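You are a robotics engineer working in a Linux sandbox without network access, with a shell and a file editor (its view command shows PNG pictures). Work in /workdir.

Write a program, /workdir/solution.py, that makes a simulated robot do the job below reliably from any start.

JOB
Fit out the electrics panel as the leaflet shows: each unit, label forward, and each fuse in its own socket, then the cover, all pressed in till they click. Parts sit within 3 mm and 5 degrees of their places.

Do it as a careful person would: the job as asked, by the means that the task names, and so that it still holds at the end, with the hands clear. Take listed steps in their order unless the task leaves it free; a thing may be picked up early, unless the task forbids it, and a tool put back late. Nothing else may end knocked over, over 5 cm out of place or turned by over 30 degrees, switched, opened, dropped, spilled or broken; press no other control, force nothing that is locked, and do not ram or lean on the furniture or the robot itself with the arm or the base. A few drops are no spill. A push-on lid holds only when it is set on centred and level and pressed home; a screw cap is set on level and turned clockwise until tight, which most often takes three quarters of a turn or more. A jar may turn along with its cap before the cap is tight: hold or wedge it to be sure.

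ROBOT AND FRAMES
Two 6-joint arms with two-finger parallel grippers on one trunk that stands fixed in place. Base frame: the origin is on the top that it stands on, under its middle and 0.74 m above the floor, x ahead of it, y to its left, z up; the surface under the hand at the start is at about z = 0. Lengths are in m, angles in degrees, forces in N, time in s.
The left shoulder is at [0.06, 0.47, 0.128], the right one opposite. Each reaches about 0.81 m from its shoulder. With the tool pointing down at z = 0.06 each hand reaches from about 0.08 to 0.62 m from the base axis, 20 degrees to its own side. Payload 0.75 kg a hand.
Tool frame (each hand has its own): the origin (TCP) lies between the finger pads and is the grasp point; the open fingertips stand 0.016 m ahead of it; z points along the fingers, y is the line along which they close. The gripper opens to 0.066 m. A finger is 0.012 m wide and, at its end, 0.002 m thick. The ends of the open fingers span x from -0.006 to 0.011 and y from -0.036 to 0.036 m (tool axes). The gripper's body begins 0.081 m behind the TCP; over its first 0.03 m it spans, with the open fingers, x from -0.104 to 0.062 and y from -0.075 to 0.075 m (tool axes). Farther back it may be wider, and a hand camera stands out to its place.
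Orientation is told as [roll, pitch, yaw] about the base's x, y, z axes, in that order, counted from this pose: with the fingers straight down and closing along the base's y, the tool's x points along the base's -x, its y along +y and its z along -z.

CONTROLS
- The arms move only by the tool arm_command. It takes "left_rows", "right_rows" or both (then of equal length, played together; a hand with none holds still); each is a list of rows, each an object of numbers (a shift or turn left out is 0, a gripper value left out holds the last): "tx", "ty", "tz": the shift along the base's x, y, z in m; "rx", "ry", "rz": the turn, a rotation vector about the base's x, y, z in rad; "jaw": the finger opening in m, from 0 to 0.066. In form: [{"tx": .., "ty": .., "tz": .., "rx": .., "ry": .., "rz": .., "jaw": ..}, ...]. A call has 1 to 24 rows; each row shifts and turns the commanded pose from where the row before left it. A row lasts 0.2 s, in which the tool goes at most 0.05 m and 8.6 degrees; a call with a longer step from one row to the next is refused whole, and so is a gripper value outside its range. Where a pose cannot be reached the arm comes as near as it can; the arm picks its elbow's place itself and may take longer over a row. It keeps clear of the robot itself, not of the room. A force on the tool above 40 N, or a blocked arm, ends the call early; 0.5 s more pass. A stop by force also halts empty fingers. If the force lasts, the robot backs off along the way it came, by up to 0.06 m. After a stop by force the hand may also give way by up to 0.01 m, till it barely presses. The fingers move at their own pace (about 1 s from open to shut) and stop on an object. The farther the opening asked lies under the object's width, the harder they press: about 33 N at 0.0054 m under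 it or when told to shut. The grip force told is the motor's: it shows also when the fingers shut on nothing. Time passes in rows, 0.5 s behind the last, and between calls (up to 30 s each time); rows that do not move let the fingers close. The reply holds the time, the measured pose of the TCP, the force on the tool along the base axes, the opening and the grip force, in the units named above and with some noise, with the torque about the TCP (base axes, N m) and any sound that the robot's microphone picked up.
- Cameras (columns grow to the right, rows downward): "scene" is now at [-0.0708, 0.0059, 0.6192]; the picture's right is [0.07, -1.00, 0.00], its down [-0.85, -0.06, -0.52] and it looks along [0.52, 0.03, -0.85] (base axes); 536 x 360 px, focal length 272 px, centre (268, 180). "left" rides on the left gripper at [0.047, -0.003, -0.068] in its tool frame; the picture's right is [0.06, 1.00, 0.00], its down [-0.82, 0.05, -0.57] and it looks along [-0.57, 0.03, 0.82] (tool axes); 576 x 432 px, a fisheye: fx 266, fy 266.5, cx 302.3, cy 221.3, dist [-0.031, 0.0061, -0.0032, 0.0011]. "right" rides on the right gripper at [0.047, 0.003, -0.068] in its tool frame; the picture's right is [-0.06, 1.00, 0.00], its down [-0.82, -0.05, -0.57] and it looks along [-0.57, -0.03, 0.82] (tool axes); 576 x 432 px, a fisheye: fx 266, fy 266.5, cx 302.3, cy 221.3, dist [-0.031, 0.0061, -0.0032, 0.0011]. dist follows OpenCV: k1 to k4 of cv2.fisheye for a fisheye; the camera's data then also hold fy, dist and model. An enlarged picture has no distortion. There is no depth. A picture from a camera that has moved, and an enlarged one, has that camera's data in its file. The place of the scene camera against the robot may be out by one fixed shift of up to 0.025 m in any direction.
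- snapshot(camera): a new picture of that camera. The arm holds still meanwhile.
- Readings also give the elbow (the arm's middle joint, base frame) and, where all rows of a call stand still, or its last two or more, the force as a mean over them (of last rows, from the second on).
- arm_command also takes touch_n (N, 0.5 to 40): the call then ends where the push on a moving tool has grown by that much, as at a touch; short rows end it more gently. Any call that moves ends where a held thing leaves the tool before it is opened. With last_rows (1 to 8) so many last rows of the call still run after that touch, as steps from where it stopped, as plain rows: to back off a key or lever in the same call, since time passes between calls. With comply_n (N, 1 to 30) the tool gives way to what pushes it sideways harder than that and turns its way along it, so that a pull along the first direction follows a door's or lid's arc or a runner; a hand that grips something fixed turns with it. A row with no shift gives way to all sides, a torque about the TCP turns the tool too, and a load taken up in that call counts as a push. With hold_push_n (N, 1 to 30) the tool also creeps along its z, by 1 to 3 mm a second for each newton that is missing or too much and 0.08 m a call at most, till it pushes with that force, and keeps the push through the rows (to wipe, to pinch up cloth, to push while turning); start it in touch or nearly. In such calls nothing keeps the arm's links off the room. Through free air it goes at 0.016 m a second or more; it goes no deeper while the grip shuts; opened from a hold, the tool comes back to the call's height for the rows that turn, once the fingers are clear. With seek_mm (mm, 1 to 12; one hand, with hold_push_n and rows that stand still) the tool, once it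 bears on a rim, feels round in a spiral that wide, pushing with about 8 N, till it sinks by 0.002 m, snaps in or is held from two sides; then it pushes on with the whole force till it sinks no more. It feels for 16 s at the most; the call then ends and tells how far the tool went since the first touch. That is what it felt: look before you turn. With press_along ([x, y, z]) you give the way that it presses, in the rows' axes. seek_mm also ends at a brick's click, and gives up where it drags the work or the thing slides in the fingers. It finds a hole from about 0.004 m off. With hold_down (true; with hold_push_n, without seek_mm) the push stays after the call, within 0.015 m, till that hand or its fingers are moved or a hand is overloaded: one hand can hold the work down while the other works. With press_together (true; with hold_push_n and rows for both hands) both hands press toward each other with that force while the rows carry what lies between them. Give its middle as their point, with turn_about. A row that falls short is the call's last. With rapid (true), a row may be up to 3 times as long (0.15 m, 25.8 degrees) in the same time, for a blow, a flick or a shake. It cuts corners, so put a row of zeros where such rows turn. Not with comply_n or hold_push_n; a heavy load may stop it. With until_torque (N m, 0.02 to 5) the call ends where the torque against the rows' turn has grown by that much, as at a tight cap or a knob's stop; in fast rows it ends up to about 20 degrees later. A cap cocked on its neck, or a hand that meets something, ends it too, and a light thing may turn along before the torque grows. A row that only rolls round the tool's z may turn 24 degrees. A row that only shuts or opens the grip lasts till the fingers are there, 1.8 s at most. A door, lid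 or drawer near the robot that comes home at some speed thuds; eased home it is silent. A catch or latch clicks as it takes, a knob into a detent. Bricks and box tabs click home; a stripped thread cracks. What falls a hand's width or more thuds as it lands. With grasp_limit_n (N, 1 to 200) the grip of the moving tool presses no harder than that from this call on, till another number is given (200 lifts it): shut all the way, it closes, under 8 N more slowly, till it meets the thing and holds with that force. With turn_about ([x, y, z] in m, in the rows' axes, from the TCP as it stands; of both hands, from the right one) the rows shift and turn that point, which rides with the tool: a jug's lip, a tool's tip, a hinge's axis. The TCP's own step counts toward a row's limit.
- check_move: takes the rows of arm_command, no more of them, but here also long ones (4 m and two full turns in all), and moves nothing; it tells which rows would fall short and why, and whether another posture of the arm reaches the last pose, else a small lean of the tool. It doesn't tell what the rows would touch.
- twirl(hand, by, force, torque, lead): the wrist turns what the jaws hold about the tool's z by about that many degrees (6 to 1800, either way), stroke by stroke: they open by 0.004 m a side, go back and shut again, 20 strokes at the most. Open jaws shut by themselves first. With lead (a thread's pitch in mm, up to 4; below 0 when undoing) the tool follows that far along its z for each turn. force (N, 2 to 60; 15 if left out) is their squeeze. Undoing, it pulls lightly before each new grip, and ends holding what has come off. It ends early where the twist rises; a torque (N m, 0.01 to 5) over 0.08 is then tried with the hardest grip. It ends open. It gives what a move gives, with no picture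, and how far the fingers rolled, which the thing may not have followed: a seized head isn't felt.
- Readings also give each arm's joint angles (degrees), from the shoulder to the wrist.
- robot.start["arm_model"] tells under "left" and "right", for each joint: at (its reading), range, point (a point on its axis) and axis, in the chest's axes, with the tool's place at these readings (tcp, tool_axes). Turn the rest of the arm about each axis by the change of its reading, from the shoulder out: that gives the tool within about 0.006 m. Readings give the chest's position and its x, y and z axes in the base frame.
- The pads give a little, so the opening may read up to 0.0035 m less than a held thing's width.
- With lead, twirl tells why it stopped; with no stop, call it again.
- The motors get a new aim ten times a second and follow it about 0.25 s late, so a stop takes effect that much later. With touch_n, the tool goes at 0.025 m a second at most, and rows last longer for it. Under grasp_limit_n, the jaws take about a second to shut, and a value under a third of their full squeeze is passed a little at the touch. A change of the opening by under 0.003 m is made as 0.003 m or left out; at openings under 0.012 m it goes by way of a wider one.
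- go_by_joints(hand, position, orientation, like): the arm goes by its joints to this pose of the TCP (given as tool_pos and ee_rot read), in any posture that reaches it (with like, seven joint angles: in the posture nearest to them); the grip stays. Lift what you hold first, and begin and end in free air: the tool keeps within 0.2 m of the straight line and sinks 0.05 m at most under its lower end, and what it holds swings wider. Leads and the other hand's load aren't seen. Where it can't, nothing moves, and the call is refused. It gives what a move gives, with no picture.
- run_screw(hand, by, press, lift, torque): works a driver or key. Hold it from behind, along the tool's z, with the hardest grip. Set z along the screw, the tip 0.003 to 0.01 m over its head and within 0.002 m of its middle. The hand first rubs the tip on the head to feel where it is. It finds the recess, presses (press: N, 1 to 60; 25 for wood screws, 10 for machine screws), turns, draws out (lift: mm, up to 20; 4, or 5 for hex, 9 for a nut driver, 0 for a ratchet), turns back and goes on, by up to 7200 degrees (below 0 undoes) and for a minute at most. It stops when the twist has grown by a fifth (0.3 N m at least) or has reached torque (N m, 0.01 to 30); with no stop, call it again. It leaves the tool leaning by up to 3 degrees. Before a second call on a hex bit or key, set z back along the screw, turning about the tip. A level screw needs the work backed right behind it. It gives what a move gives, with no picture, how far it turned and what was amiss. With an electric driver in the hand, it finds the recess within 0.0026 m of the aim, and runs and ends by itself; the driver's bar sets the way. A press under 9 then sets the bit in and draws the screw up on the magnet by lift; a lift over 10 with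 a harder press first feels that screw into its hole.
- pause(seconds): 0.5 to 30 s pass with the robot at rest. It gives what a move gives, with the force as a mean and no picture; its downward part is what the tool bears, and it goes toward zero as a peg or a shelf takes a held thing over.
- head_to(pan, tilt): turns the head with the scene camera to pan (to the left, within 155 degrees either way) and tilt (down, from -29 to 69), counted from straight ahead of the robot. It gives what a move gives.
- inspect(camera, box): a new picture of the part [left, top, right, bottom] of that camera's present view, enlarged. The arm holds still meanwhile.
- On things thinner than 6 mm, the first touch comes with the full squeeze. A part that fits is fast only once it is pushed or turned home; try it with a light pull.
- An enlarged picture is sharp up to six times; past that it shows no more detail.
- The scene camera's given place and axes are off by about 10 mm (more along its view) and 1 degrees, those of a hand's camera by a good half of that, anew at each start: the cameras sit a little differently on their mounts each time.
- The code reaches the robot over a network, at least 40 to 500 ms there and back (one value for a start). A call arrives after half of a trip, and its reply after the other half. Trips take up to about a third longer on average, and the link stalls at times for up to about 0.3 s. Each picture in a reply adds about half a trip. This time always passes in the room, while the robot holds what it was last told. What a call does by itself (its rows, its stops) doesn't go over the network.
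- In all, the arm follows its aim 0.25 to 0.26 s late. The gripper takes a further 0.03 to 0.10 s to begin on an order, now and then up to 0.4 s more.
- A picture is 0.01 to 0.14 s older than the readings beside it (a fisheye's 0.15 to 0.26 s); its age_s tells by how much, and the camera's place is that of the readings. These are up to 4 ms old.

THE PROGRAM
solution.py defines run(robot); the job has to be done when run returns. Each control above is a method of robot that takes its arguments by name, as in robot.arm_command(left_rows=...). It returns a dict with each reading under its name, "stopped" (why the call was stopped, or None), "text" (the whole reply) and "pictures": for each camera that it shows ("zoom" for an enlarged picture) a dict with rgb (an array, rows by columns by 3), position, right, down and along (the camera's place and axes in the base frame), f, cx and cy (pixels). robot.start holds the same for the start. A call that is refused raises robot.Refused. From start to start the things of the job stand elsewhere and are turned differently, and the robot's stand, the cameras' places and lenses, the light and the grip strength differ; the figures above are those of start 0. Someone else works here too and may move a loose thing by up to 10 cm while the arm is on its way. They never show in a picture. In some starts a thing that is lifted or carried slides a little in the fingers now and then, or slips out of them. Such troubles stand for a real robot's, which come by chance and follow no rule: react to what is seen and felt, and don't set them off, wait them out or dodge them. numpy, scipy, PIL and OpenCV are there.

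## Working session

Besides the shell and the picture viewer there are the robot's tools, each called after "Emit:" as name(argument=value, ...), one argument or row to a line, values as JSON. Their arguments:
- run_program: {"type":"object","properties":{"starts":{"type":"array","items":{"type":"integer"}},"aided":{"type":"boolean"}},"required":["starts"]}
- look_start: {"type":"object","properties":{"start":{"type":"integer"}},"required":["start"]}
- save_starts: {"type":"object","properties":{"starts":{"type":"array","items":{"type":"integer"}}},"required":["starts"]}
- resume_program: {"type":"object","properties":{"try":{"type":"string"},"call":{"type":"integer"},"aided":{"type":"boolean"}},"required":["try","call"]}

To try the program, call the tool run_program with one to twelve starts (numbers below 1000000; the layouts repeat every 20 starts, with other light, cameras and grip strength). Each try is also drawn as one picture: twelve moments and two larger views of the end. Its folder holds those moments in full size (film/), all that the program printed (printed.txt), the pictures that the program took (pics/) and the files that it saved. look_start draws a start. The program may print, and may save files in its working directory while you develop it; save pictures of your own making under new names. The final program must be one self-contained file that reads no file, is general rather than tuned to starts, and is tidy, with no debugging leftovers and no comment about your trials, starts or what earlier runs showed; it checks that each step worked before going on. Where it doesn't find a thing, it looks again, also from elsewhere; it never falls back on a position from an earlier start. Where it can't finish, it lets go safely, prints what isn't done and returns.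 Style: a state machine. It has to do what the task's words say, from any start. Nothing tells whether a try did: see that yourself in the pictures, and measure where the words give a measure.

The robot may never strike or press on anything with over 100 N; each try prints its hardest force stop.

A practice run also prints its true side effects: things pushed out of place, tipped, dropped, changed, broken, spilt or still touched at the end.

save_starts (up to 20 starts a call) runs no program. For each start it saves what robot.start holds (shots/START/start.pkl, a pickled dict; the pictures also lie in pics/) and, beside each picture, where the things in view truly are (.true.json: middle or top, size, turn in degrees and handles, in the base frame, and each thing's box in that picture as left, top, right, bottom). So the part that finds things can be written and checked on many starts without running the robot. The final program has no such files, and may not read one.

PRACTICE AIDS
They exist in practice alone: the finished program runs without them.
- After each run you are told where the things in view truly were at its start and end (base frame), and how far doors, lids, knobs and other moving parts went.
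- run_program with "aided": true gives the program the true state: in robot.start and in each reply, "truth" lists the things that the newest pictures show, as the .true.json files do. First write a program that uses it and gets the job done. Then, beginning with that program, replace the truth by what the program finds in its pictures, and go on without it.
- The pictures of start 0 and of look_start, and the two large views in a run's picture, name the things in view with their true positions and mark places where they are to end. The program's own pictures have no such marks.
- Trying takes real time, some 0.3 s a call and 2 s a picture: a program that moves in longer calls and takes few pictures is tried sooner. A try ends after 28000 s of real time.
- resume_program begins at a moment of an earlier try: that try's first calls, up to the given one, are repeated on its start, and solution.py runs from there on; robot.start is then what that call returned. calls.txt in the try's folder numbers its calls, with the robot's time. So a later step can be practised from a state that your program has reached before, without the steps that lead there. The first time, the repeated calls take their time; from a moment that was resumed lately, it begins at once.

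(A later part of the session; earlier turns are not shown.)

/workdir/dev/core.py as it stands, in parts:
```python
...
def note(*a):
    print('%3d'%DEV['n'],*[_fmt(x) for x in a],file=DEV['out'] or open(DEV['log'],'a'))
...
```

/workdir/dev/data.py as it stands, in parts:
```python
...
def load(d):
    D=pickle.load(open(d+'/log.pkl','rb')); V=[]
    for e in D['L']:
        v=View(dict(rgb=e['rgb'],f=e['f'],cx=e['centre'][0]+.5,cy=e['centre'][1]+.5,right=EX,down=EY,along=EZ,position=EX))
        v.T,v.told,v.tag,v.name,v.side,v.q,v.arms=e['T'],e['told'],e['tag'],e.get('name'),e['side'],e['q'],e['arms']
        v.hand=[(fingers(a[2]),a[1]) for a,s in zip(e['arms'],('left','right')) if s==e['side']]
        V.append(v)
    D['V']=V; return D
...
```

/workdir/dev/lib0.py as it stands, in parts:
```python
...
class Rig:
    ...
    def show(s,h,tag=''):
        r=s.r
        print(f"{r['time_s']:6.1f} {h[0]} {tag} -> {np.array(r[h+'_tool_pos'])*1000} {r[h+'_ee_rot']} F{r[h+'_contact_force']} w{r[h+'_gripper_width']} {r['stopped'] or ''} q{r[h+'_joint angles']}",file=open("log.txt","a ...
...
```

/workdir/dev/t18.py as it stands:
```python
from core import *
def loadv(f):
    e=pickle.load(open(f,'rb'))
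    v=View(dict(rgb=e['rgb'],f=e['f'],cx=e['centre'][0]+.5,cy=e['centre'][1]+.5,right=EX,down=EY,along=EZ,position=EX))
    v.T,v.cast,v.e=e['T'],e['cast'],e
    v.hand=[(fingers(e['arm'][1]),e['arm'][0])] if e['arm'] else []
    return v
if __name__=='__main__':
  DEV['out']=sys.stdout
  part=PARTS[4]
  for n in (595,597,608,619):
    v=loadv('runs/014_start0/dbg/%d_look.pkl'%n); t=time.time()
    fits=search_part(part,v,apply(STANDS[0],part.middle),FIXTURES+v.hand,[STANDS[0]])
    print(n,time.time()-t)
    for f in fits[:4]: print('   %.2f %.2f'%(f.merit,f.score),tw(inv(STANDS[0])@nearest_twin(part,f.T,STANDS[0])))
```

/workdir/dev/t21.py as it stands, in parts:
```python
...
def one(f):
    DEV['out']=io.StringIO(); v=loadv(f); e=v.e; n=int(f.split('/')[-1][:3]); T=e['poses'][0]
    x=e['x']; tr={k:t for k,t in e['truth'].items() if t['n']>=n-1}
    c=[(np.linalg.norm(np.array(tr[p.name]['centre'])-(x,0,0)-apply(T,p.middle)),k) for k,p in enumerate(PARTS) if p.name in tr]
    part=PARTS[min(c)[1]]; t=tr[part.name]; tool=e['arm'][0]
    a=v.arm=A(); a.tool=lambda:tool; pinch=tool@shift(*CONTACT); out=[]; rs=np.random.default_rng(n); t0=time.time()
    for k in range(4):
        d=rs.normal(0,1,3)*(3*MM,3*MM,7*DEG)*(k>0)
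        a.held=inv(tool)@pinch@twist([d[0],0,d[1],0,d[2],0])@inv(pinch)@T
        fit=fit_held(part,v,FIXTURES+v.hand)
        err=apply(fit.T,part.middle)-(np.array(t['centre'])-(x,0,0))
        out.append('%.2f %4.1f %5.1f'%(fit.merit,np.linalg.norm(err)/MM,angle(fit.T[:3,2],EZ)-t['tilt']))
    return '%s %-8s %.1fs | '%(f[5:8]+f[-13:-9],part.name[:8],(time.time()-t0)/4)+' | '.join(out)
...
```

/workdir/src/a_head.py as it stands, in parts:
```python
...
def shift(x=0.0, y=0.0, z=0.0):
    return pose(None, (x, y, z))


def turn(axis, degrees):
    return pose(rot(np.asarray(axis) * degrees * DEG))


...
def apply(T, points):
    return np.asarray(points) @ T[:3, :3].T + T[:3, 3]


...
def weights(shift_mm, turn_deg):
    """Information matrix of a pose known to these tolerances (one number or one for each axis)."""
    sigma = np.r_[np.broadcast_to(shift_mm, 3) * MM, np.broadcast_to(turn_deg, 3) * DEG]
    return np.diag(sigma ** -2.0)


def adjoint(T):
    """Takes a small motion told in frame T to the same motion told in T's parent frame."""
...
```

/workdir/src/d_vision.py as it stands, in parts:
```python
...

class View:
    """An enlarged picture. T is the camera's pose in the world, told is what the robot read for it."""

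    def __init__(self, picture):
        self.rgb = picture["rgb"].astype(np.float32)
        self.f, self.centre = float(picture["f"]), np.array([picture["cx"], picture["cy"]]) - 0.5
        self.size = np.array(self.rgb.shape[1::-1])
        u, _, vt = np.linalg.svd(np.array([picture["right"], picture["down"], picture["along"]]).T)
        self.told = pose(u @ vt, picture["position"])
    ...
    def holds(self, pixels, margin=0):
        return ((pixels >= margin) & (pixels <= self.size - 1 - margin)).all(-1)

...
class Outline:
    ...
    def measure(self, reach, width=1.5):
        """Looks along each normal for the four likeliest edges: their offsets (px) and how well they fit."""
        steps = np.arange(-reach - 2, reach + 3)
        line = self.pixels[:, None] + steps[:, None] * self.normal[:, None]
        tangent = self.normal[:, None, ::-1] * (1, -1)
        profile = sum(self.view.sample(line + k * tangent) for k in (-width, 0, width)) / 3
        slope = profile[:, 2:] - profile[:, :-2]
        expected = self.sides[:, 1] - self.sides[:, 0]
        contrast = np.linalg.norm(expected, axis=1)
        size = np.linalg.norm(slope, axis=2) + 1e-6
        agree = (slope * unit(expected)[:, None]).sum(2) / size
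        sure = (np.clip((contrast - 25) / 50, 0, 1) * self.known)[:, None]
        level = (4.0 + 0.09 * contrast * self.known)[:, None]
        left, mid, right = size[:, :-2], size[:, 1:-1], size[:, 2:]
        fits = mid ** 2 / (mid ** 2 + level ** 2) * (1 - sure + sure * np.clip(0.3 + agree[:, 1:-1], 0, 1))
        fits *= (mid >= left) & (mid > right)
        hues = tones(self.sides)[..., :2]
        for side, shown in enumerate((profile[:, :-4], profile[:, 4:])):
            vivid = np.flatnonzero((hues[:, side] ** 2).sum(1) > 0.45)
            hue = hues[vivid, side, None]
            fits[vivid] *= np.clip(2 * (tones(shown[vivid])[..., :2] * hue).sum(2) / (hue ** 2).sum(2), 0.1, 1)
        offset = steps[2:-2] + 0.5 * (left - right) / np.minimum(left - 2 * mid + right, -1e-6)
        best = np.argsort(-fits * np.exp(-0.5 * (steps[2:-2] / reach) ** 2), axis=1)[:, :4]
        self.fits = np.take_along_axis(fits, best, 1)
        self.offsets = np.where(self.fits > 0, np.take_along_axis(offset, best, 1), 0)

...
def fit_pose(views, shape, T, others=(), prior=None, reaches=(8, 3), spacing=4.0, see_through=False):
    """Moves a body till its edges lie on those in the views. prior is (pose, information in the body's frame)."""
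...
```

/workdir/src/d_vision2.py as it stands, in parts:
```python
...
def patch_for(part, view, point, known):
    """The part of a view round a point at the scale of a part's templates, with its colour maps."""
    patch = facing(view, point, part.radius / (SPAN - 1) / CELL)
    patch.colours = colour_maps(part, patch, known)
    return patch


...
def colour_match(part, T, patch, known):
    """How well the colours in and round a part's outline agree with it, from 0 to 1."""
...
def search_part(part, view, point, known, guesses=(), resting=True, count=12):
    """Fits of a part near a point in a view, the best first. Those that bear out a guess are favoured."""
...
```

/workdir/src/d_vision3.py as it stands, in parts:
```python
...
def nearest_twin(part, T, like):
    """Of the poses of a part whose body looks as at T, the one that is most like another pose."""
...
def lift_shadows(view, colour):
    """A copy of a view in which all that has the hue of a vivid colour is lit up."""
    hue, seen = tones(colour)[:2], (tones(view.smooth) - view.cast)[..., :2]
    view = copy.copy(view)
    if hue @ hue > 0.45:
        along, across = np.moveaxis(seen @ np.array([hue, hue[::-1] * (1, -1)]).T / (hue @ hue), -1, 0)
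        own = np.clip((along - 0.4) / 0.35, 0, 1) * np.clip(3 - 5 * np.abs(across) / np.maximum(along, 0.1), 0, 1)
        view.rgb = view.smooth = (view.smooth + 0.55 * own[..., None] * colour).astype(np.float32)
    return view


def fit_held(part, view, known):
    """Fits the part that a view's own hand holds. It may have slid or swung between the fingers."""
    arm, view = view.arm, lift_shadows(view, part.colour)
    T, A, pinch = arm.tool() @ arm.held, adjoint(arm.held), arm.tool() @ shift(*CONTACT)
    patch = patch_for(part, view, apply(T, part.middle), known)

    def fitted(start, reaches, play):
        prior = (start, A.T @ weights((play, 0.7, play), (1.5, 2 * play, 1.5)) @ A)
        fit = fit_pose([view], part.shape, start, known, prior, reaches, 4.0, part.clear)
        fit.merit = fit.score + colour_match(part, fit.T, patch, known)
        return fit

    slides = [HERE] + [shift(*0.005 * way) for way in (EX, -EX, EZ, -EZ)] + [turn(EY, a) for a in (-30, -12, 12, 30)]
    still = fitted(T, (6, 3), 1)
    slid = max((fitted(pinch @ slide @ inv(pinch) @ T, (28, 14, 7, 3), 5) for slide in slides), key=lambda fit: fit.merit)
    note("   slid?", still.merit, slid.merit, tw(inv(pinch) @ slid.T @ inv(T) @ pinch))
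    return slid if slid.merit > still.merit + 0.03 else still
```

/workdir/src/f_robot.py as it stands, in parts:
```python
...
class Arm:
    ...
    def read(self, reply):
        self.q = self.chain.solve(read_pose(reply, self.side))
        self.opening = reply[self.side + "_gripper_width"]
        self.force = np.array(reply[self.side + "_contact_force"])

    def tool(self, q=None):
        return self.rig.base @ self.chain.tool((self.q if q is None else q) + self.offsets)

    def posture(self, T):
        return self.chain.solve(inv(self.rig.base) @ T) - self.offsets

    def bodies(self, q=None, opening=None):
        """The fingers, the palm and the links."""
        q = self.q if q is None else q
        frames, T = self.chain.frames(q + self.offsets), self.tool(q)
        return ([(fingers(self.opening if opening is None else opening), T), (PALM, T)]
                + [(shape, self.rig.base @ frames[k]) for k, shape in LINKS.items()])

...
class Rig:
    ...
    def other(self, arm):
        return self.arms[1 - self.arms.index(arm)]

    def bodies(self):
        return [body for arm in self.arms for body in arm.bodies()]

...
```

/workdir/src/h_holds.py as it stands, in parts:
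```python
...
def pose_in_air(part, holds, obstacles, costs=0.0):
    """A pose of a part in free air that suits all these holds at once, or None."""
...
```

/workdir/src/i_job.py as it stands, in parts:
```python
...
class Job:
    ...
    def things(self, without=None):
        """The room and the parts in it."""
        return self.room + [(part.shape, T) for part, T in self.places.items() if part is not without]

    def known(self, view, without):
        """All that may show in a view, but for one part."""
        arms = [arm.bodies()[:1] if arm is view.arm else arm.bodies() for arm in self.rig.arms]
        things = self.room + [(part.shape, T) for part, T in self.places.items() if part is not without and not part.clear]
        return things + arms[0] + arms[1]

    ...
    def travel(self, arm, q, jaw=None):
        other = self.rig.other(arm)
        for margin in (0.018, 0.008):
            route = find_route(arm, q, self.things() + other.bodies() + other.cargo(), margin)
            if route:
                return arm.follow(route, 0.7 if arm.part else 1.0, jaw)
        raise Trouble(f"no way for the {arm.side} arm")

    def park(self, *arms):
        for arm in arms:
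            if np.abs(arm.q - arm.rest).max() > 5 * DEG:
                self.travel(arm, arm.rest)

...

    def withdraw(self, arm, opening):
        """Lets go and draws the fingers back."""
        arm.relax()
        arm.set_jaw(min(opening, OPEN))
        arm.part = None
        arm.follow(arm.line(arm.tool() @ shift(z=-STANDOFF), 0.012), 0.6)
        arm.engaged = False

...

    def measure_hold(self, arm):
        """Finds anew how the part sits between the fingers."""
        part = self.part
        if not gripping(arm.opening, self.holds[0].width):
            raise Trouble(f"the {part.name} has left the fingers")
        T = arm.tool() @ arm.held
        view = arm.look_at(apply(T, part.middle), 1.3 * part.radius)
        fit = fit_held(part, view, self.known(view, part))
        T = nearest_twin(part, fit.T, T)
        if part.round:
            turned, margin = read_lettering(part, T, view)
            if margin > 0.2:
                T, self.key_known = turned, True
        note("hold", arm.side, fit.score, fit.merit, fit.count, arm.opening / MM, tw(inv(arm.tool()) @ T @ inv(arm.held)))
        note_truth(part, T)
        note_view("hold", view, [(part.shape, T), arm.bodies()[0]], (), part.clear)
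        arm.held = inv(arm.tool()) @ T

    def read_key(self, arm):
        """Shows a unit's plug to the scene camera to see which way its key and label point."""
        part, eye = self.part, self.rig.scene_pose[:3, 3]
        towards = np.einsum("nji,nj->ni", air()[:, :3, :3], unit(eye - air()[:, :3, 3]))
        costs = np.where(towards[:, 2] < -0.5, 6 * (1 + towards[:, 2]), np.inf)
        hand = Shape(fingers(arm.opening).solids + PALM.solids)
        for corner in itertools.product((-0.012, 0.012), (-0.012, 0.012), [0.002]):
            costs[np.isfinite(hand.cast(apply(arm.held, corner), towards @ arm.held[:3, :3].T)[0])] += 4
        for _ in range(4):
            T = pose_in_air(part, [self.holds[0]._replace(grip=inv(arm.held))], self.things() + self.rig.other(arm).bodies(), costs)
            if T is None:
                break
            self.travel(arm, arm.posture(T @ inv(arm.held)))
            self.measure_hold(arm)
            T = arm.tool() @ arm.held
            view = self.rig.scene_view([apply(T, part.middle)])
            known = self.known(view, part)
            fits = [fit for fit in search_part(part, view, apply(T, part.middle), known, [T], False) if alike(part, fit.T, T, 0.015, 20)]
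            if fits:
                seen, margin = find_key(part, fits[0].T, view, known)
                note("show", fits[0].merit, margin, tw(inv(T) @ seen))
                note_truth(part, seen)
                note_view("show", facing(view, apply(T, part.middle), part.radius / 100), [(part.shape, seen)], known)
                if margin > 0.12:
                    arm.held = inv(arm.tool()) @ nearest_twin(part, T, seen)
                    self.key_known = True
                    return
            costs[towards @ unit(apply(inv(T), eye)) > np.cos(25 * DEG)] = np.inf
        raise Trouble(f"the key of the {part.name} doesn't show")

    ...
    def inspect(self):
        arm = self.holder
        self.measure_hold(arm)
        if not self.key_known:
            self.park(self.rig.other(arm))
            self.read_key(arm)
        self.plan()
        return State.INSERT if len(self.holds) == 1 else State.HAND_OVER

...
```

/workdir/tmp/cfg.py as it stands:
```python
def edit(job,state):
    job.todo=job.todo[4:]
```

View /workdir/tmp/m.png

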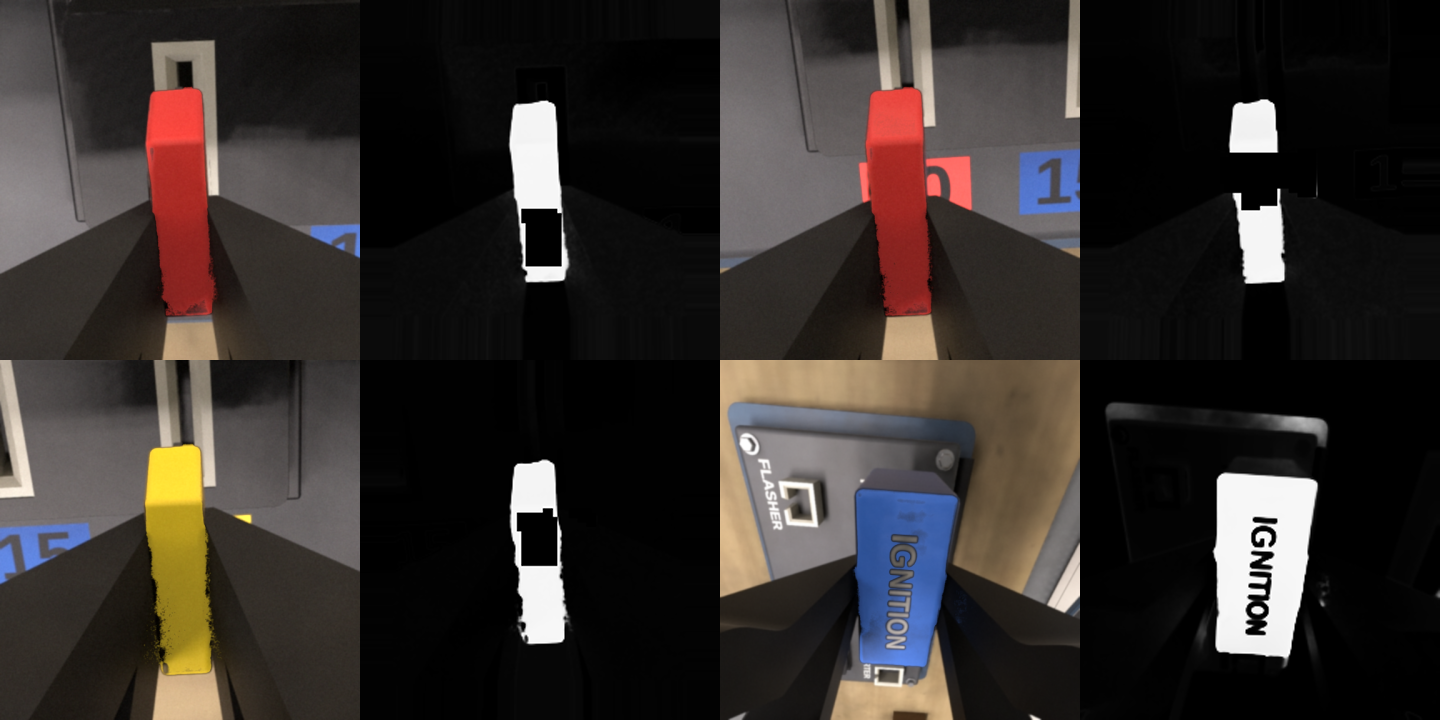

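```bash
cd /workdir; python - <<'EOF'
def sub(f,a,b,n=1):
    s=open(f).read(); assert a in s,(f,a); open(f,'w').write(s.replace(a,b) if n==0 else s.replace(a,b,n))
sub('src/d_vision.py','.sum(1) > 0.45)','.sum(1) > VIVID)')
sub('src/d_vision.py','class View:','VIVID = 0.6\n\n\nclass View:')
f='src/d_vision3.py'
sub(f,'hue @ hue > 0.45','hue @ hue > VIVID')
s=open(f).read()
s=s[:s.index('def fit_held')]+'''def fit_held(part, view, known):
    """Fits the part that a view's own hand holds. It may have slid or swung between the fingers, but rarely far."""
    arm, view = view.arm, lift_shadows(view, part.colour) if part.stands else view
    T, A, pinch = arm.tool() @ arm.held, adjoint(arm.held), arm.tool() @ shift(*CONTACT)
    patch = patch_for(part, view, apply(T, part.middle), known)
    edge_on = part.stands and abs(arm.held[1, 1]) > 0.7

    def fitted(slide, reaches, play):
        start = pinch @ slide @ inv(pinch) @ T
        loose = A.T @ weights((play, 0.7, play), (0.3, 0.03, 0.3) if edge_on else (1.5, 2 * play, 1.5)) @ A
        fit = fit_pose([view], part.shape, start, known, (start, loose), reaches, 4.0, part.clear)
        distance, turned = gap(pinch, fit.T @ inv(T) @ pinch)
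        fit.merit = fit.score + colour_match(part, fit.T, patch, known) - 6 * distance - (0.008 if edge_on else 0.002) * turned
        return fit

    slides = [HERE] + [shift(*0.005 * way) for way in (EX, -EX, EZ, -EZ)] + [turn(EY, a) for a in (-30, -14, 14, 30)]
    fits = [fitted(HERE, (6, 3), 1)] + [fitted(slide, (28, 14, 7, 3), 5) for slide in slides]
    note("   slid?", [f.merit for f in fits])
    return max(fits, key=lambda fit: fit.merit)
'''
open(f,'w').write(s)
f='dev/t21.py'
sub(f,"v.arm=A();","v.arm=A();\n    if part.stands and '018' in f:\n        r=pickle.load(open(f[:-12]+('167' if n<300 else '377')+'_hold.pkl','rb')); T=tool@inv(r['arm'][0])@r['poses'][0]\n   ")
sub(f,"7*DEG)*(k>0)","7*DEG*(k>2))*(k>0)")
sub(f,"'%.2f %4.1f %5.1f'%(fit.merit,np.linalg.norm(err)/MM,","'%.2f %4.1f %4.1f %5.1f'%(fit.merit,np.hypot(*err[:2])/MM,err[2]/MM,")
EOF
export OMP_NUM_THREADS=1 OPENBLAS_NUM_THREADS=1; python dev/t21.py 1 018; python dev/t21.py 3 014
```

```text
018/167 red fuse 0.4s | 1.22  0.9 -0.7  -0.3 | 1.22  0.9 -0.7  -0.3 | 1.21  0.9 -0.7  -0.3 | 1.19  0.9 -0.8  -0.4
018/169 red fuse 0.6s | 0.93  0.8  0.3  -0.9 | 0.95  0.8  0.4  -0.9 | 0.93  0.8  0.5  -0.9 | 0.95  0.9  0.2   2.4
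018/172 red fuse 0.6s | 0.98  1.5  1.0   0.3 | 0.94  1.5  0.9   0.3 | 0.94  1.5  1.0   0.3 | 0.96  1.4  0.9   1.9
018/173 red fuse 0.6s | 0.99  1.5  0.9   0.3 | 0.75  0.9  0.9   0.3 | 0.95  1.5  0.9   0.3 | 0.92  1.1  0.6   3.4
018/175 red fuse 0.6s | 0.83  0.3 -1.2   0.9 | 0.78  0.4 -1.3   0.9 | 0.79  0.4 -1.3   0.9 | 0.78  0.5 -1.5  -0.4
018/176 red fuse 0.6s | 0.82  0.4 -1.3   0.9 | 0.92  0.7 -0.0   0.8 | 0.88  0.7 -0.0   0.8 | 0.83  0.2 -0.8   2.9
018/178 red fuse 0.6s | 0.98  0.3 -0.7   1.0 | 0.96  0.3 -0.8   1.0 | 0.94  0.3 -0.9   1.0 | 0.80  0.7 -1.9   2.2
018/181 red fuse 0.6s | 0.94  1.2 -0.2   0.2 | 0.87  1.0 -0.7   0.2 | 0.88  1.2 -0.3   0.2 | 0.91  1.3  1.0   9.5
018/184 red fuse 0.6s | 0.97  1.0  1.0  -0.4 | 0.95  1.0  1.0  -0.4 | 0.95  1.0  1.0  -0.4 | 0.94  1.7  1.6  10.3
018/187 red fuse 0.6s | 0.91  0.6  0.1  -0.7 | 0.90  1.6  1.6  -0.5 | 0.91  0.6 -0.3  -0.7 | 0.86  1.0 -0.3   9.5
018/192 red fuse 0.7s | 0.89  1.0  2.4   0.4 | 0.83  0.8  0.4   0.2 | 0.82  0.7  0.3   0.2 | 0.84  0.9  1.6   7.6
018/377 yellow f 0.4s | 1.16  0.8 -1.9   0.5 | 1.18  0.8 -1.9   0.5 | 1.15  0.8 -1.9   0.5 | 1.11  0.5 -1.8  11.2
018/379 yellow f 0.6s | 0.91  0.8 -0.4   0.1 | 0.96  0.8 -0.3   0.1 | 0.91  0.8 -0.4   0.1 | 0.90  0.8 -0.3   0.8
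018/382 yellow f 0.7s | 0.82  1.1  1.0  -0.2 | 0.87  1.1  1.0  -0.2 | 0.84  1.0  0.8  -0.3 | 0.77  0.7  0.9   5.9
018/385 yellow f 0.7s | 0.90  1.1  0.8  -0.2 | 0.89  1.3  1.1  -0.2 | 0.96  1.1  0.8  -0.2 | 0.94  1.0  0.9   3.2
018/394 yellow f 0.6s | 0.80  1.8  1.8   0.1 | 0.83  1.3  1.1  -0.1 | 0.87  1.9  2.0   0.2 | 0.80  1.8  3.0   8.3
014/070 ignition 0.5s | 1.40  0.6 -1.6   0.1 | 1.39  0.6 -1.6   0.1 | 1.40  0.6 -1.6   0.1 | 1.36  0.6 -1.6   0.1
014/094 ignition 0.5s | 0.74  1.0 -1.1  -0.5 | 0.73  1.0 -1.1  -0.6 | 0.73  1.0 -1.1  -0.3 | 0.67  1.0 -1.1  -0.5
014/115 ignition 0.7s | 0.63  0.4 -0.8  -0.2 | 0.61  0.4 -0.8  -0.5 | 0.64  0.4 -0.8  -0.3 | 0.61  0.4 -0.8  -0.2
014/184 voltage  1.1s | 0.91  0.7 -0.1  -0.1 | 0.90  0.7 -0.1  -0.1 | 0.90  0.7 -0.1  -0.1 | 0.86  0.7 -0.1  -0.1
014/206 voltage  1.0s | 0.62  1.1 -0.7   0.4 | 0.60  1.1 -0.7   0.4 | 0.57  1.1 -0.7   0.4 | 0.56  1.1 -0.7   0.4
014/226 voltage  1.4s | 0.61  0.5 -2.0   0.3 | 0.59  0.6 -2.0   0.6 | 0.59  0.5 -2.0   0.3 | 0.58  0.6 -2.0   0.4
014/276 starter  0.6s | 1.07  0.2 -0.8   0.1 | 1.06  0.2 -0.8   0.1 | 1.06  0.2 -0.8   0.1 | 1.06  0.2 -0.8   0.1
014/306 starter  1.0s | 0.46  0.3 -1.1   0.3 | 0.42  0.3 -1.1   0.3 | 0.45  0.3 -1.1   0.3 | 0.44  0.3 -1.1   0.3
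014/333 starter  1.0s | 0.47  0.8 -0.7  -0.5 | 0.38  0.5 -0.1   0.5 | 0.45  0.8 -0.7  -0.5 | 0.37 12.7  1.8  -0.7
014/375 starter  0.9s | 0.45  0.5 -0.8  -0.4 | 0.42  0.5 -0.8  -0.4 | 0.21  3.1 -3.0   7.7 | 0.42  0.5 -0.8  -0.4
014/402 starter  0.9s | 0.57  0.9 -1.1   0.4 | 0.53  0.9 -1.1   0.4 | 0.55  0.9 -1.1   0.4 | 0.56  0.9 -1.1   0.4
014/423 starter  1.0s | 0.44  1.1 -1.0  -0.5 | 0.42  1.1 -1.0  -0.4 | 0.26  3.1  3.3   3.3 | 0.43  1.1 -1.0  -0.4
014/487 flasher  0.5s | 0.70  0.2  0.4   0.5 | 0.67  0.2  0.4   0.5 | 0.68  0.2  0.4   0.5 | 0.68  0.2  0.4   0.5
014/511 flasher  0.5s | 1.06  0.2  0.6   0.4 | 1.04  0.2  0.6   0.4 | 1.02  0.2  0.6   0.4 | 1.00  0.2  0.6   0.4
014/519 flasher  0.5s | 0.80  0.8  0.7  -0.3 | 0.78  0.8  0.7  -0.3 | 0.77  0.8  0.7  -0.3 | 0.77  0.8  0.7  -0.3
014/541 flasher  0.8s | 1.05  0.8  0.2   0.2 | 1.02  0.8  0.2   0.2 | 1.01  0.8  0.2   0.2 | 1.02  0.8  0.2   0.2
```

```bash
cd /workdir; python - <<'EOF'
def sub(f,a,b,n=1):
    s=open(f).read(); assert a in s,(f,a); open(f,'w').write(s.replace(a,b) if n==0 else s.replace(a,b,n))
f='src/d_vision3.py'
sub(f,'def fit_held(part, view, known):','def fit_held(part, view, known, thorough=False):')
sub(f,'''    fits = [fitted(HERE, (6, 3), 1)]''','''    if thorough and not edge_on:
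        found = [nearest_twin(part, fit.T, T) for fit in search_part(part, view, apply(T, part.middle), known, [], False)[:4]]
        slides += [inv(pinch) @ P @ inv(T) @ pinch for P in found]
    fits = [fitted(HERE, (6, 3), 1)]''')
f='src/i_job.py'
sub(f,'def measure_hold(self, arm):','def measure_hold(self, arm, thorough=False):')
sub(f,'fit_held(part, view, self.known(view, part))','fit_held(part, view, self.known(view, part), thorough)')
sub(f,'''        arm = self.holder
        self.measure_hold(arm)
        if not self.key_known:
            self.park(self.rig.other(arm))
''','''        arm = self.holder
        self.park(self.rig.other(arm))
        if self.attempts_in_hand:
            self.show(arm, 3 * (1 - air()[:, 2, 2]))
        self.measure_hold(arm, self.attempts_in_hand > 0)
        if not self.key_known:
''')
sub(f,'''            T = pose_in_air(part, [self.holds[0]._replace(grip=inv(arm.held))], self.things() + self.rig.other(arm).bodies(), costs)
            if T is None:
                break
            self.travel(arm, arm.posture(T @ inv(arm.held)))
''','''            if not self.show(arm, costs):
                break
''')
sub(f,'''    def withdraw(self''','''    def show(self, arm, costs):
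        """Holds the part up in free air, at the best of the poses that these costs rate. True if there is one."""
        hold = self.holds[0]._replace(grip=inv(arm.held))
        T = pose_in_air(self.part, [hold], self.things() + self.rig.other(arm).bodies(), costs)
        if T is not None:
            self.travel(arm, arm.posture(T @ hold.grip))
        return T is not None

    def withdraw(self''')
EOF
ls runs/018_start0/ckpt | head -3; echo "resume='018_start0/ckpt/035.pkl'" > tmp/cfg.py; sed -n 34,36p runs/018_start0/calls.txt
```

```text
000.pkl
035.pkl
044.pkl
34 93.6 s inspect
35 98.5 s arm_command
36 99.0 s inspect
```

Emit:
resume_program(
  try="018_start0",
  call=35,
  aided=true,
)

```text
start 0: the program ran to its end; ended at 1099 s after 549 calls; force stops 0; side effects: none; picture: runs/019_start0/film.png
truly, at the start (base frame, m): ignition unit middle [0.422, -0.261, 0.026], turned 123.0 degrees; voltage regulator middle [0.215, -0.098, 0.026], turned 97.0 degrees; starter relay middle [0.207, 0.067, 0.028], turned -159.0 degrees; flasher relay middle [0.282, -0.262, 0.029], turned 155.0 degrees; red fuse middle [0.264, -0.16, 0.029], turned -90.0 degrees; blue fuse middle [0.329, 0.165, 0.029], turned -90.0 degrees; yellow fuse middle [0.264, -0.205, 0.029], turned -90.0 degrees; fuse cover middle [0.241, 0.252, 0.026], turned -76.0 degrees; electrics panel middle [0.345, 0.0, 0.034], turned -90.0 degrees; electrics board middle [0.344, 0.0, 0.014], turned -90.0 degrees; electrics leaflet middle [0.611, -0.107, 0.133], turned -90.0 degrees
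truly, at the end (base frame, m): ignition unit middle [0.428, -0.264, 0.026], turned 125.0 degrees; voltage regulator middle [0.216, -0.097, 0.026], turned 97.0 degrees; starter relay middle [0.208, 0.068, 0.028], turned -159.0 degrees; flasher relay middle [0.281, -0.261, 0.029], turned 168.0 degrees; red fuse middle [0.241, -0.008, 0.024], turned -89.0 degrees; blue fuse middle [0.323, -0.034, 0.056], turned -90.0 degrees; yellow fuse middle [0.414, 0.249, 0.017], turned 32.0 degrees; fuse cover middle [0.241, 0.253, 0.026], turned -76.0 degrees
insert: the yellow fuse missed its socket
insert: the yellow fuse missed its socket
insert: the yellow fuse missed its socket
inspect: no way to hold the yellow fuse
pick: something is in the way of the right hand
hand_over: the left camera doesn't find the yellow fuse
hand_over: the yellow fuse isn't where it was
hand_over: the left camera doesn't find the yellow fuse
hand_over: the right camera doesn't find the yellow fuse
insert: the yellow fuse missed its socket
insert: the yellow fuse missed its socket
insert: the yellow fuse missed its socket
pick: no way to hold the yellow fuse
pick: no way to hold the yellow fuse
pick: no way to hold the yellow fuse
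pick: no way to hold the yellow fuse
Not done: ignition unit, voltage regulator, starter relay, flasher relay, yellow fuse, fuse cover
```

```bash
cd /workdir; grep -E "=====|TROUBLE|TEXT|check" runs/019_start0/log.txt | cut -c1-130 | head -70; sed -n '/===== INSPECT red/,/===== CHOOSE/p' runs/019_start0/log.txt | grep -v slid | cut -c1-150 | head -60
```

```text
 35 ===== FIND red fuse 0 real 0
 44 ===== PICK red fuse 0 real 14
 58 ===== INSPECT red fuse 136.90 real 30
 59 ===== INSERT red fuse 136.90 real 32
 89    TEXT heard: snap
 93 ===== CHECK red fuse 184.20 real 81
 96 check True 0.33 [0.44 -0.03 4.68 -0.18 -1.88 0.23]
 96 ===== PRESS red fuse 186.40 real 85
103 ===== CHECK red fuse 200.50 real 92
106 check True 0.40 [0.69 0.12 1.23 1.35 0.17 0.49]
106 ===== CHOOSE red fuse 202.80 real 95
106 ===== FIND blue fuse 202.80 real 95
109 ===== PICK blue fuse 209.40 real 101
130 ===== INSPECT blue fuse 248.30 real 122
131 ===== INSERT blue fuse 248.30 real 124
153    TEXT heard: snap
157 ===== CHECK blue fuse 285.70 real 164
160 check True 0.34 [-0.28 0.27 -0.30 0.92 0.11 0.37]
160 ===== CHOOSE blue fuse 288.10 real 168
160 ===== FIND yellow fuse 288.10 real 168
164 ===== PICK yellow fuse 297.20 real 176
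185 ===== INSPECT yellow fuse 332.20 real 201
186 ===== INSERT yellow fuse 332.20 real 204
207 TROUBLE the yellow fuse missed its socket
207 ===== RECOVER yellow fuse 361.90 real 248
209 ===== INSPECT yellow fuse 366.60 real 255
211 ===== INSERT yellow fuse 369.80 real 261
237 TROUBLE the yellow fuse missed its socket
237 ===== RECOVER yellow fuse 404.50 real 309
239 ===== INSPECT yellow fuse 409.10 real 314
241 ===== INSERT yellow fuse 412.00 real 319
268 TROUBLE the yellow fuse missed its socket
268 ===== RECOVER yellow fuse 447.80 real 365
269    TEXT heard: snap
270    TEXT heard: pop
270 ===== INSPECT yellow fuse 452.40 real 370
272 ===== INSERT yellow fuse 455.30 real 374
277 ===== INSPECT yellow fuse 464.30 real 387
279 ===== INSERT yellow fuse 469.40 real 394
284 ===== INSPECT yellow fuse 478.00 real 408
286 ===== INSERT yellow fuse 483.10 real 415
288 ===== INSPECT yellow fuse 487.60 real 422
290 TROUBLE no way to hold the yellow fuse
290 ===== RECOVER yellow fuse 492.00 real 429
290 ===== PUT_DOWN yellow fuse 492.00 real 429
298 ===== RECOVER yellow fuse 511.40 real 451
298 ===== FIND yellow fuse 511.40 real 451
308 ===== PICK yellow fuse 517.20 real 470
319 TROUBLE something is in the way of the right hand
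319 ===== RECOVER yellow fuse 548.40 real 488
322 ===== FIND yellow fuse 554.60 real 495
325 ===== PICK yellow fuse 558.40 real 501
339 ===== INSPECT yellow fuse 586.20 real 523
340 ===== HAND_OVER yellow fuse 586.20 real 525
345 TROUBLE the left camera doesn't find the yellow fuse
345 ===== RECOVER yellow fuse 602.60 real 544
345 ===== INSPECT yellow fuse 602.60 real 544
348 ===== HAND_OVER yellow fuse 612.50 real 556
355 TROUBLE the yellow fuse isn't where it was
355 ===== RECOVER yellow fuse 632.00 real 577
358 ===== INSPECT yellow fuse 638.80 real 584
362 ===== HAND_OVER yellow fuse 650.80 real 598
367 TROUBLE the left camera doesn't find the yellow fuse
367 ===== RECOVER yellow fuse 666.50 real 615
367 ===== PUT_DOWN yellow fuse 666.50 real 615
378 ===== RECOVER yellow fuse 693.40 real 645
378 ===== CHOOSE yellow fuse 693.40 real 645
378 ===== FIND yellow fuse 693.40 real 645
383 ===== PICK yellow fuse 704.50 real 657
396 ===== INSPECT yellow fuse 732.00 real 678
 58 ===== INSPECT red fuse 136.90 real 30
 59 hold right 0.22 0.83 284.00 4.00 [-0.62 -0.24 0.96 0.23 0.00 -0.23]
 59    truth  red fuse est-true [1.06 -0.81 -0.90] tilt 0.4/0 yaw 0.5/-90 true-seat [-55 -150 19]
 59 plan red fuse -0.24 1 0.00 -0.24 [0.00] ((right [0.01 0.01 -1.00] [0.00 1.00 0.01] [0.70 0.29 16]))
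 59 plan red fuse -0.24 1 0.00 -0.24 [0.00] ((right [-0.01 -0.01 -1.00] [-0.00 -1.00 0.01] [-0.70 -0.29 16]))
 59 ===== INSERT red fuse 136.90 real 32
 61 hold right 0.29 0.71 283.00 4.00 [0.69 0.24 -0.90 -0.21 0.00 0.22]
 61    truth  red fuse est-true [0.06 -1.02 -1.04] tilt 0.4/1 yaw -0.3/-90 true-seat [-1.50 2.00 41]
 62 seat 0.69 674.25 [-0.41 -0.37 -0.37 0.01 0.11 -0.05]
 62 align [-1.11 1.42 40 0.34 -0.14 -0.29]
 64 hold right 0.25 0.72 280.00 4.00 [0.06 0.01 -0.19 0.03 -0.00 0.22]
 64    truth  red fuse est-true [0.41 -0.54 -0.51] tilt 0.2/0 yaw -0.1/-90 true-seat [-1.50 -2.00 18]
 65 seat 0.73 544.95 [0.31 -0.78 -0.33 -0.01 0.17 0.00]
 65 align [-1.48 -1.79 18 -0.17 -0.05 -0.15]
 66    lower [-0.06 2.50 16] [0.67 -0.94 -1.71] [-5.40 -10 -2.50]
 67    lower [0.14 2.80 16] [0.53 -3.49 -2.03] [-3.40 -4.30 0.40]
 68    lower [0.68 0.90 13] [-0.24 -4.26 0.22] [2.40 5.80 1.60]
 69    lower [1.17 -0.05 10] [-1.40 -4.22 0.95] [3.50 5.70 1.20]
 70    lower [0.72 -1.00 8.37] [-2.09 -3.32 2.79] [2.90 5.60 2.70]
 71    lower [0.42 -1.00 8.17] [-2.44 -2.42 2.69] [0.30 -0.30 0.30]
 72    lower [0.32 -1.01 8.07] [-2.72 -1.52 2.50] [0.80 -0.10 0.90]
 73    lower [-1.07 -0.11 8.17] [-1.59 -1.50 2.09] [-0.90 -1.90 -0.50]
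 74    lower [-1.17 -0.00 8.27] [-0.53 -1.50 1.69] [-0.90 -3.30 -1.30]
 75    lower [-1.07 0.10 8.37] [0.43 -1.60 1.29] [-4.50 -8.40 -2.40]
 76    lower [0.47 0.85 9.95] [-0.10 -2.26 -0.66] [-6.20 -8.60 -1.50]
 77    lower [0.77 1.04 10] [-0.82 -3.22 -1.18] [-0.10 0.90 1.50]
 78    lower [0.32 -0.06 8.36] [-1.13 -3.19 0.37] [3.00 5.10 1.70]
 79    lower [0.26 0.59 7.05] [-1.33 -3.76 -0.35] [2.70 4.80 2.70]
 80    lower [0.26 0.64 6.55] [-1.58 -4.31 -0.15] [3.30 4.90 3.70]
 81    lower [0.35 0.34 5.85] [-1.69 -4.03 -1.44] [3.90 6.10 4.30]
 82    lower [0.45 0.34 5.25] [-1.80 -4.04 -2.84] [3.80 5.20 7.60]
 83    lower [0.45 0.38 5.04] [-1.80 -4.05 -4.64] [2.10 3.30 8.00]
 84    lower [0.59 0.43 4.74] [-1.91 -4.06 -6.34] [1.40 3.80 14]
 85    lower [0.64 0.48 4.73] [-1.92 -4.07 -8.34] [2.20 3.70 14]
 86    lower [0.53 0.63 4.73] [-1.82 -4.17 -10] [1.60 2.30 16]
 87    lower [0.67 0.82 4.42] [-1.93 -4.29 -12] [0.10 2.10 17]
 88    lower [0.71 0.90 4.41] [-1.93 -4.30 -14] [0.40 1.90 18]
 88    push 0 [0.71 0.90 4.41] [0.40 1.90 18] 0.00
 89    TEXT heard: snap
 89    push 3 [-0.01 0.90 -0.49] [2.10 6.00 10] 0.03
 90    truth  red fuse est-true [0.70 -0.07 -0.60] tilt 1.3/1 yaw 0.1/-90 true-seat [-0.50 0.00 -0.22]
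 93 ===== CHECK red fuse 184.20 real 81
 95 seat 0.70 792.15 [0.24 0.02 0.01 0.06 0.07 -0.07]
 96 check True 0.33 [0.44 -0.03 4.68 -0.18 -1.88 0.23]
 96    truth  red fuse est-true [0.62 0.00 0.90] tilt 1.9/1 yaw 0.2/-90 true-seat [-0.50 0.00 3.78]
 96 ===== PRESS red fuse 186.40 real 85
 98 seat 0.73 698.15 [0.18 -0.14 -0.31 -0.06 0.06 -0.04]
100    lower [-0.27 0.91 17] [0.15 -2.29 1.83] [6.70 13 0.80]
100    push 0 [-0.27 0.91 17] [6.70 13 0.80] 0.00
103 ===== CHECK red fuse 200.50 real 92
105 seat 0.68 880.20 [-0.08 -0.38 -0.06 0.01 0.09 0.01]
106 check True 0.40 [0.69 0.12 1.23 1.35 0.17 0.49]
106    truth  red fuse est-true [1.22 -0.11 -2.55] tilt 1.4/1 yaw 0.5/-90 true-seat [-0.50 0.00 3.78]
106 ===== CHOOSE red fuse 202.80 real 95
```

```bash
cd /workdir; sed -n '/^185 ===== INSPECT yellow/,/^290 ===== PUT/p' runs/019_start0/log.txt | grep -v -E "slid|plan|seat 0" | cut -c1-140 | head -130
```

```text
185 ===== INSPECT yellow fuse 332.20 real 201
186 hold right 0.33 0.92 277.00 4.00 [-0.51 0.02 0.79 0.01 -0.00 0.45]
186    truth  yellow fuse est-true [0.13 -0.19 -1.10] tilt 0.2/1 yaw -0.7/-90 true-seat [-57 -143 18]
186 ===== INSERT yellow fuse 332.20 real 204
188 hold right 0.36 0.94 282.00 4.00 [0.64 0.07 -1.50 0.11 0.01 -0.28]
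188    truth  yellow fuse est-true [-0.42 -0.09 -0.09] tilt 0.1/0 yaw 0.1/-89 true-seat [1.50 1.00 40]
189 align [0.92 1.17 40 -0.18 -0.17 0.18]
191 hold right 0.34 0.95 273.00 4.00 [0.05 0.07 -0.14 0.64 0.01 0.14]
191    truth  yellow fuse est-true [0.07 -0.38 0.84] tilt 0.7/0 yaw -0.2/-89 true-seat [0.50 -1.00 17]
192 align [0.42 -1.26 18 -0.69 0.07 -0.21]
193    lower [0.97 0.21 17] [-1.12 0.59 -3.19] [0.40 0.90 3.00]
194    lower [-1.13 0.38 15] [0.10 0.19 -2.76] [0.30 1.60 3.40]
195    lower [-1.64 -0.37 12] [1.60 0.54 -1.84] [0.40 1.10 3.00]
196    lower [-1.79 -0.52 11] [3.17 0.97 -1.05] [-2.80 -3.40 1.20]
197    lower [-1.64 -0.72 8.67] [4.57 1.52 0.74] [-3.70 -5.00 0.70]
198    lower [-1.19 -0.18 8.36] [5.54 1.66 0.71] [-5.90 -7.10 0.10]
199    lower [1.49 0.08 6.56] [3.90 1.48 2.15] [-6.30 -8.10 -0.50]
200    lower [1.58 0.28 6.56] [3.81 1.28 0.14] [-7.10 -10 1.20]
201    lower [1.68 0.58 6.56] [3.71 0.98 -1.87] [-2.70 -3.40 7.30]
202    lower [1.63 1.32 6.45] [3.81 0.28 -3.78] [-4.80 -5.60 7.00]
203    lower [1.63 1.42 6.45] [3.81 0.18 -5.78] [-6.10 -5.50 12]
203    push 0 [1.63 1.42 6.45] [-6.10 -5.50 12] 0.00
204    push 3 [1.62 1.49 6.44] [-3.60 -4.30 16] 0.30
205    push 6 [1.72 1.59 6.34] [-1.70 -2.10 22] 0.30
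206    push 9 [1.72 1.64 6.33] [-2.10 -2.10 23] 0.36
207    truth  yellow fuse est-true [0.35 -0.51 0.40] tilt 0.4/0 yaw -0.2/-90 true-seat [1.50 2.00 5.78]
207 TROUBLE the yellow fuse missed its socket
207 ===== RECOVER yellow fuse 361.90 real 248
209 ===== INSPECT yellow fuse 366.60 real 255
211 hold right 0.36 0.91 271.00 4.00 [-0.27 0.04 0.61 -0.09 0.00 -0.28]
211    truth  yellow fuse est-true [0.13 -0.08 0.53] tilt 11.3/11 yaw 14.2/-76 true-seat [-129 64 74]
211 ===== INSERT yellow fuse 369.80 real 261
213 hold right 0.34 0.92 275.00 4.00 [0.28 -0.04 -0.62 0.05 0.01 0.26]
213    truth  yellow fuse est-true [0.09 -0.48 0.22] tilt 0.1/0 yaw -0.3/-90 true-seat [-0.50 0.00 38]
214 align [-0.69 -0.07 39 0.05 -0.26 -0.28]
216 hold right 0.33 0.95 279.00 4.00 [0.04 0.01 -0.10 0.09 0.01 0.12]
216    truth  yellow fuse est-true [-0.77 -0.54 0.20] tilt 0.3/1 yaw 0.1/-89 true-seat [1.50 0.00 16]
217 align [0.54 -0.54 16 -0.01 0.19 0.06]
218    lower [-1.10 0.21 12] [0.81 -0.08 0.83] [1.50 1.40 3.80]
219    lower [-1.20 0.11 12] [1.90 -0.18 1.04] [0.30 0.10 1.90]
220    lower [-1.30 -0.23 11] [3.08 0.02 1.24] [-1.40 -0.80 1.70]
221    lower [-0.76 -0.82 8.88] [3.63 0.71 3.53] [-6.00 -8.10 -1.60]
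222    lower [-0.30 -0.47 8.88] [3.81 1.04 3.20] [-6.00 -8.80 -1.70]
223    lower [0.00 -0.12 8.39] [3.78 1.06 1.68] [-4.50 -5.80 1.00]
224    lower [0.49 -0.22 7.39] [3.27 1.25 0.67] [-2.30 -5.30 3.00]
225    lower [0.69 -0.22 7.18] [2.63 1.45 0.56] [-3.20 -5.60 2.80]
226    lower [1.03 -0.11 7.08] [1.71 1.54 0.36] [-1.70 -3.80 3.90]
227    lower [1.13 0.19 6.78] [0.68 1.34 0.35] [-1.50 -4.40 5.10]
228    lower [1.27 0.88 6.47] [0.58 0.73 -1.36] [-0.80 -1.70 7.90]
229    lower [1.27 0.88 6.37] [0.58 0.73 -3.26] [0.00 -1.30 13]
230    lower [1.27 0.98 6.36] [0.58 0.63 -5.26] [-3.80 -5.10 14]
231    lower [1.31 1.13 6.36] [0.58 0.53 -7.26] [-4.00 -4.70 20]
232    lower [1.34 1.22 6.25] [0.58 0.53 -9.15] [-2.00 -4.10 21]
233    lower [1.38 1.37 6.24] [0.58 0.43 -11] [-4.20 -5.90 23]
233    push 0 [1.38 1.37 6.24] [-4.20 -5.90 23] 0.00
234    push 3 [1.46 1.36 6.22] [-6.90 -11 19] 0.45
235    push 6 [1.45 1.46 6.12] [-3.90 -5.60 27] 0.45
236    push 9 [1.45 1.51 6.01] [-4.20 -6.40 26] 0.54
237    truth  yellow fuse est-true [0.00 -0.61 -0.06] tilt 0.8/1 yaw 0.1/-89 true-seat [1.50 2.00 5.78]
237 TROUBLE the yellow fuse missed its socket
237 ===== RECOVER yellow fuse 404.50 real 309
239 ===== INSPECT yellow fuse 409.10 real 314
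241 hold right 0.34 1.05 249.00 4.00 [-1.68 -0.31 3.09 -0.48 -0.00 0.83]
241    truth  yellow fuse est-true [1.62 -0.44 -2.89] tilt 10.0/10 yaw 5.8/-82 true-seat [-87 60 72]
241 ===== INSERT yellow fuse 412.00 real 319
243 hold right 0.26 0.83 252.00 4.00 [1.56 0.28 -2.83 0.49 0.01 -0.66]
243    truth  yellow fuse est-true [0.31 0.14 0.06] tilt 0.4/0 yaw 0.6/-88 true-seat [-1.50 1.00 39]
244 align [-2.00 0.45 39 -0.33 -0.07 0.64]
246 hold right 0.29 0.90 248.00 4.00 [0.07 -0.00 -0.23 -0.10 0.00 0.12]
246    truth  yellow fuse est-true [0.07 -0.32 -0.14] tilt 0.3/1 yaw -0.2/-89 true-seat [0.50 1.00 17]
247 align [-0.16 0.31 17 0.22 0.09 -0.19]
248    lower [0.37 1.39 16] [-0.23 -1.24 -2.00] [1.40 2.20 3.00]
249    lower [-0.04 0.79 14] [-0.18 -1.90 -1.88] [0.70 0.70 2.20]
250    lower [-0.60 0.23 11] [0.34 -2.13 -1.07] [1.40 1.50 2.70]
251    lower [-1.11 -0.56 8.40] [1.36 -1.55 -0.44] [1.60 4.00 3.00]
252    lower [-1.21 -0.11 8.29] [2.46 -1.45 -0.65] [-2.20 0.10 2.50]
253    lower [-1.22 -0.02 8.19] [3.55 -1.45 -0.85] [-2.70 -1.80 2.10]
254    lower [-0.92 -0.03 7.79] [4.34 -1.44 -0.76] [-5.80 -4.90 0.90]
255    lower [-0.52 -0.08 7.40] [4.77 -1.41 -0.67] [-4.90 -3.60 0.70]
256    lower [0.87 0.02 6.49] [3.83 -1.46 -0.10] [-6.60 -7.70 1.20]
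257    lower [1.12 0.01 6.19] [3.53 -1.46 -1.81] [-7.80 -7.80 4.80]
258    lower [1.12 0.11 6.19] [3.53 -1.56 -3.81] [-6.50 -6.90 4.70]
259    lower [1.12 0.21 6.19] [3.53 -1.66 -5.82] [-5.60 -4.60 9.90]
260    lower [1.11 0.30 6.09] [3.53 -1.76 -7.72] [-5.40 -4.40 15]
261    lower [1.25 0.49 6.08] [3.43 -1.86 -9.71] [-3.30 -2.30 20]
262    lower [1.19 0.54 5.97] [3.52 -1.86 -12] [-3.30 -3.10 22]
263    lower [1.33 0.69 5.97] [3.42 -1.97 -14] [-4.10 -3.40 23]
264    lower [1.27 0.79 5.96] [3.52 -1.97 -16] [-5.00 -5.90 24]
264    push 0 [1.27 0.79 5.96] [-5.00 -5.90 24] 0.00
265    push 3 [1.20 0.97 5.74] [-6.20 -4.70 27] 0.30
266    push 6 [1.20 1.07 5.64] [-7.10 -6.70 28] 0.30
267    push 9 [1.20 1.07 5.54] [-4.50 -4.90 30] 0.25
268    truth  yellow fuse est-true [-0.71 0.24 -0.51] tilt 1.1/1 yaw 0.2/-89 true-seat [2.50 1.00 5.78]
268 TROUBLE the yellow fuse missed its socket
268 ===== RECOVER yellow fuse 447.80 real 365
269    TEXT heard: snap
270    TEXT heard: pop
270 ===== INSPECT yellow fuse 452.40 real 370
272 hold right 0.37 1.06 245.00 4.00 [-1.61 -0.28 3.03 -0.42 -0.00 0.62]
272    truth  yellow fuse est-true [1.96 1.17 -1.67] tilt 10.4/10 yaw 6.0/-82 true-seat [-86 61 74]
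272 ===== INSERT yellow fuse 455.30 real 374
274 hold right 0.33 0.88 255.00 4.00 [1.40 0.24 -2.53 0.18 0.00 -0.82]
274    truth  yellow fuse est-true [0.15 -1.58 -0.45] tilt 0.7/0 yaw 0.8/-88 true-seat [-2.50 -2.00 40]
275 align [-3.75 -3.57 40 -0.48 -0.21 0.92]
277 hold right 0.33 0.93 302.00 4.00 [1.59 -0.00 -5.62 -0.32 -0.00 0.48]
277    truth  yellow fuse est-true [-0.89 0.32 6.01] tilt 0.5/0 yaw -0.9/-89 true-seat [1.50 -1.00 17]
277 ===== INSPECT yellow fuse 464.30 real 387
279 hold right 0.31 0.97 221.00 4.00 [-3.03 -0.41 8.22 -0.42 -0.00 0.58]
279    truth  yellow fuse est-true [1.74 0.24 -2.31] tilt 10.3/10 yaw 6.1/-81 true-seat [-85 63 70]
279 ===== INSERT yellow fuse 469.40 real 394
281 hold right 0.29 0.88 286.00 4.00 [0.99 0.29 -1.47 0.56 -0.00 -0.37]
281    truth  yellow fuse est-true [0.33 -0.81 -1.55] tilt 1.0/1 yaw 0.3/-88 true-seat [-3.50 1.00 38]
282 align [-4.22 -0.63 36 -0.92 -0.20 0.29]
284 hold right 0.32 0.89 265.00 4.00 [2.15 0.24 -6.96 0.57 -0.00 -0.15]
284    truth  yellow fuse est-true [-0.86 -0.81 5.32] tilt 0.5/0 yaw 0.0/-88 true-seat [-0.50 2.00 19]
284 ===== INSPECT yellow fuse 478.00 real 408
286 hold right 0.34 1.00 222.00 4.00 [-1.97 -0.13 6.70 -0.09 -0.01 0.37]
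286    truth  yellow fuse est-true [1.11 0.06 -0.55] tilt 10.2/10 yaw 6.0/-81 true-seat [-85 64 68]
286 ===== INSERT yellow fuse 483.10 real 415
288 hold right 0.38 0.95 308.00 4.00 [1.86 0.02 -6.39 -0.50 -0.00 -0.19]
288    truth  yellow fuse est-true [-1.54 -0.87 5.24] tilt 0.2/0 yaw 0.3/-88 true-seat [-1.50 0.00 35]
288 ===== INSPECT yellow fuse 487.60 real 422
290 hold right 0.26 0.97 243.00 4.00 [0.04 0.06 -0.26 0.11 -0.00 -0.19]
290    truth  yellow fuse est-true [-2.50 -0.24 5.60] tilt 10.4/10 yaw 6.8/-81 true-seat [-86 65 71]
290 TROUBLE no way to hold the yellow fuse
290 ===== RECOVER yellow fuse 492.00 real 429
290 ===== PUT_DOWN yellow fuse 492.00 real 429
```

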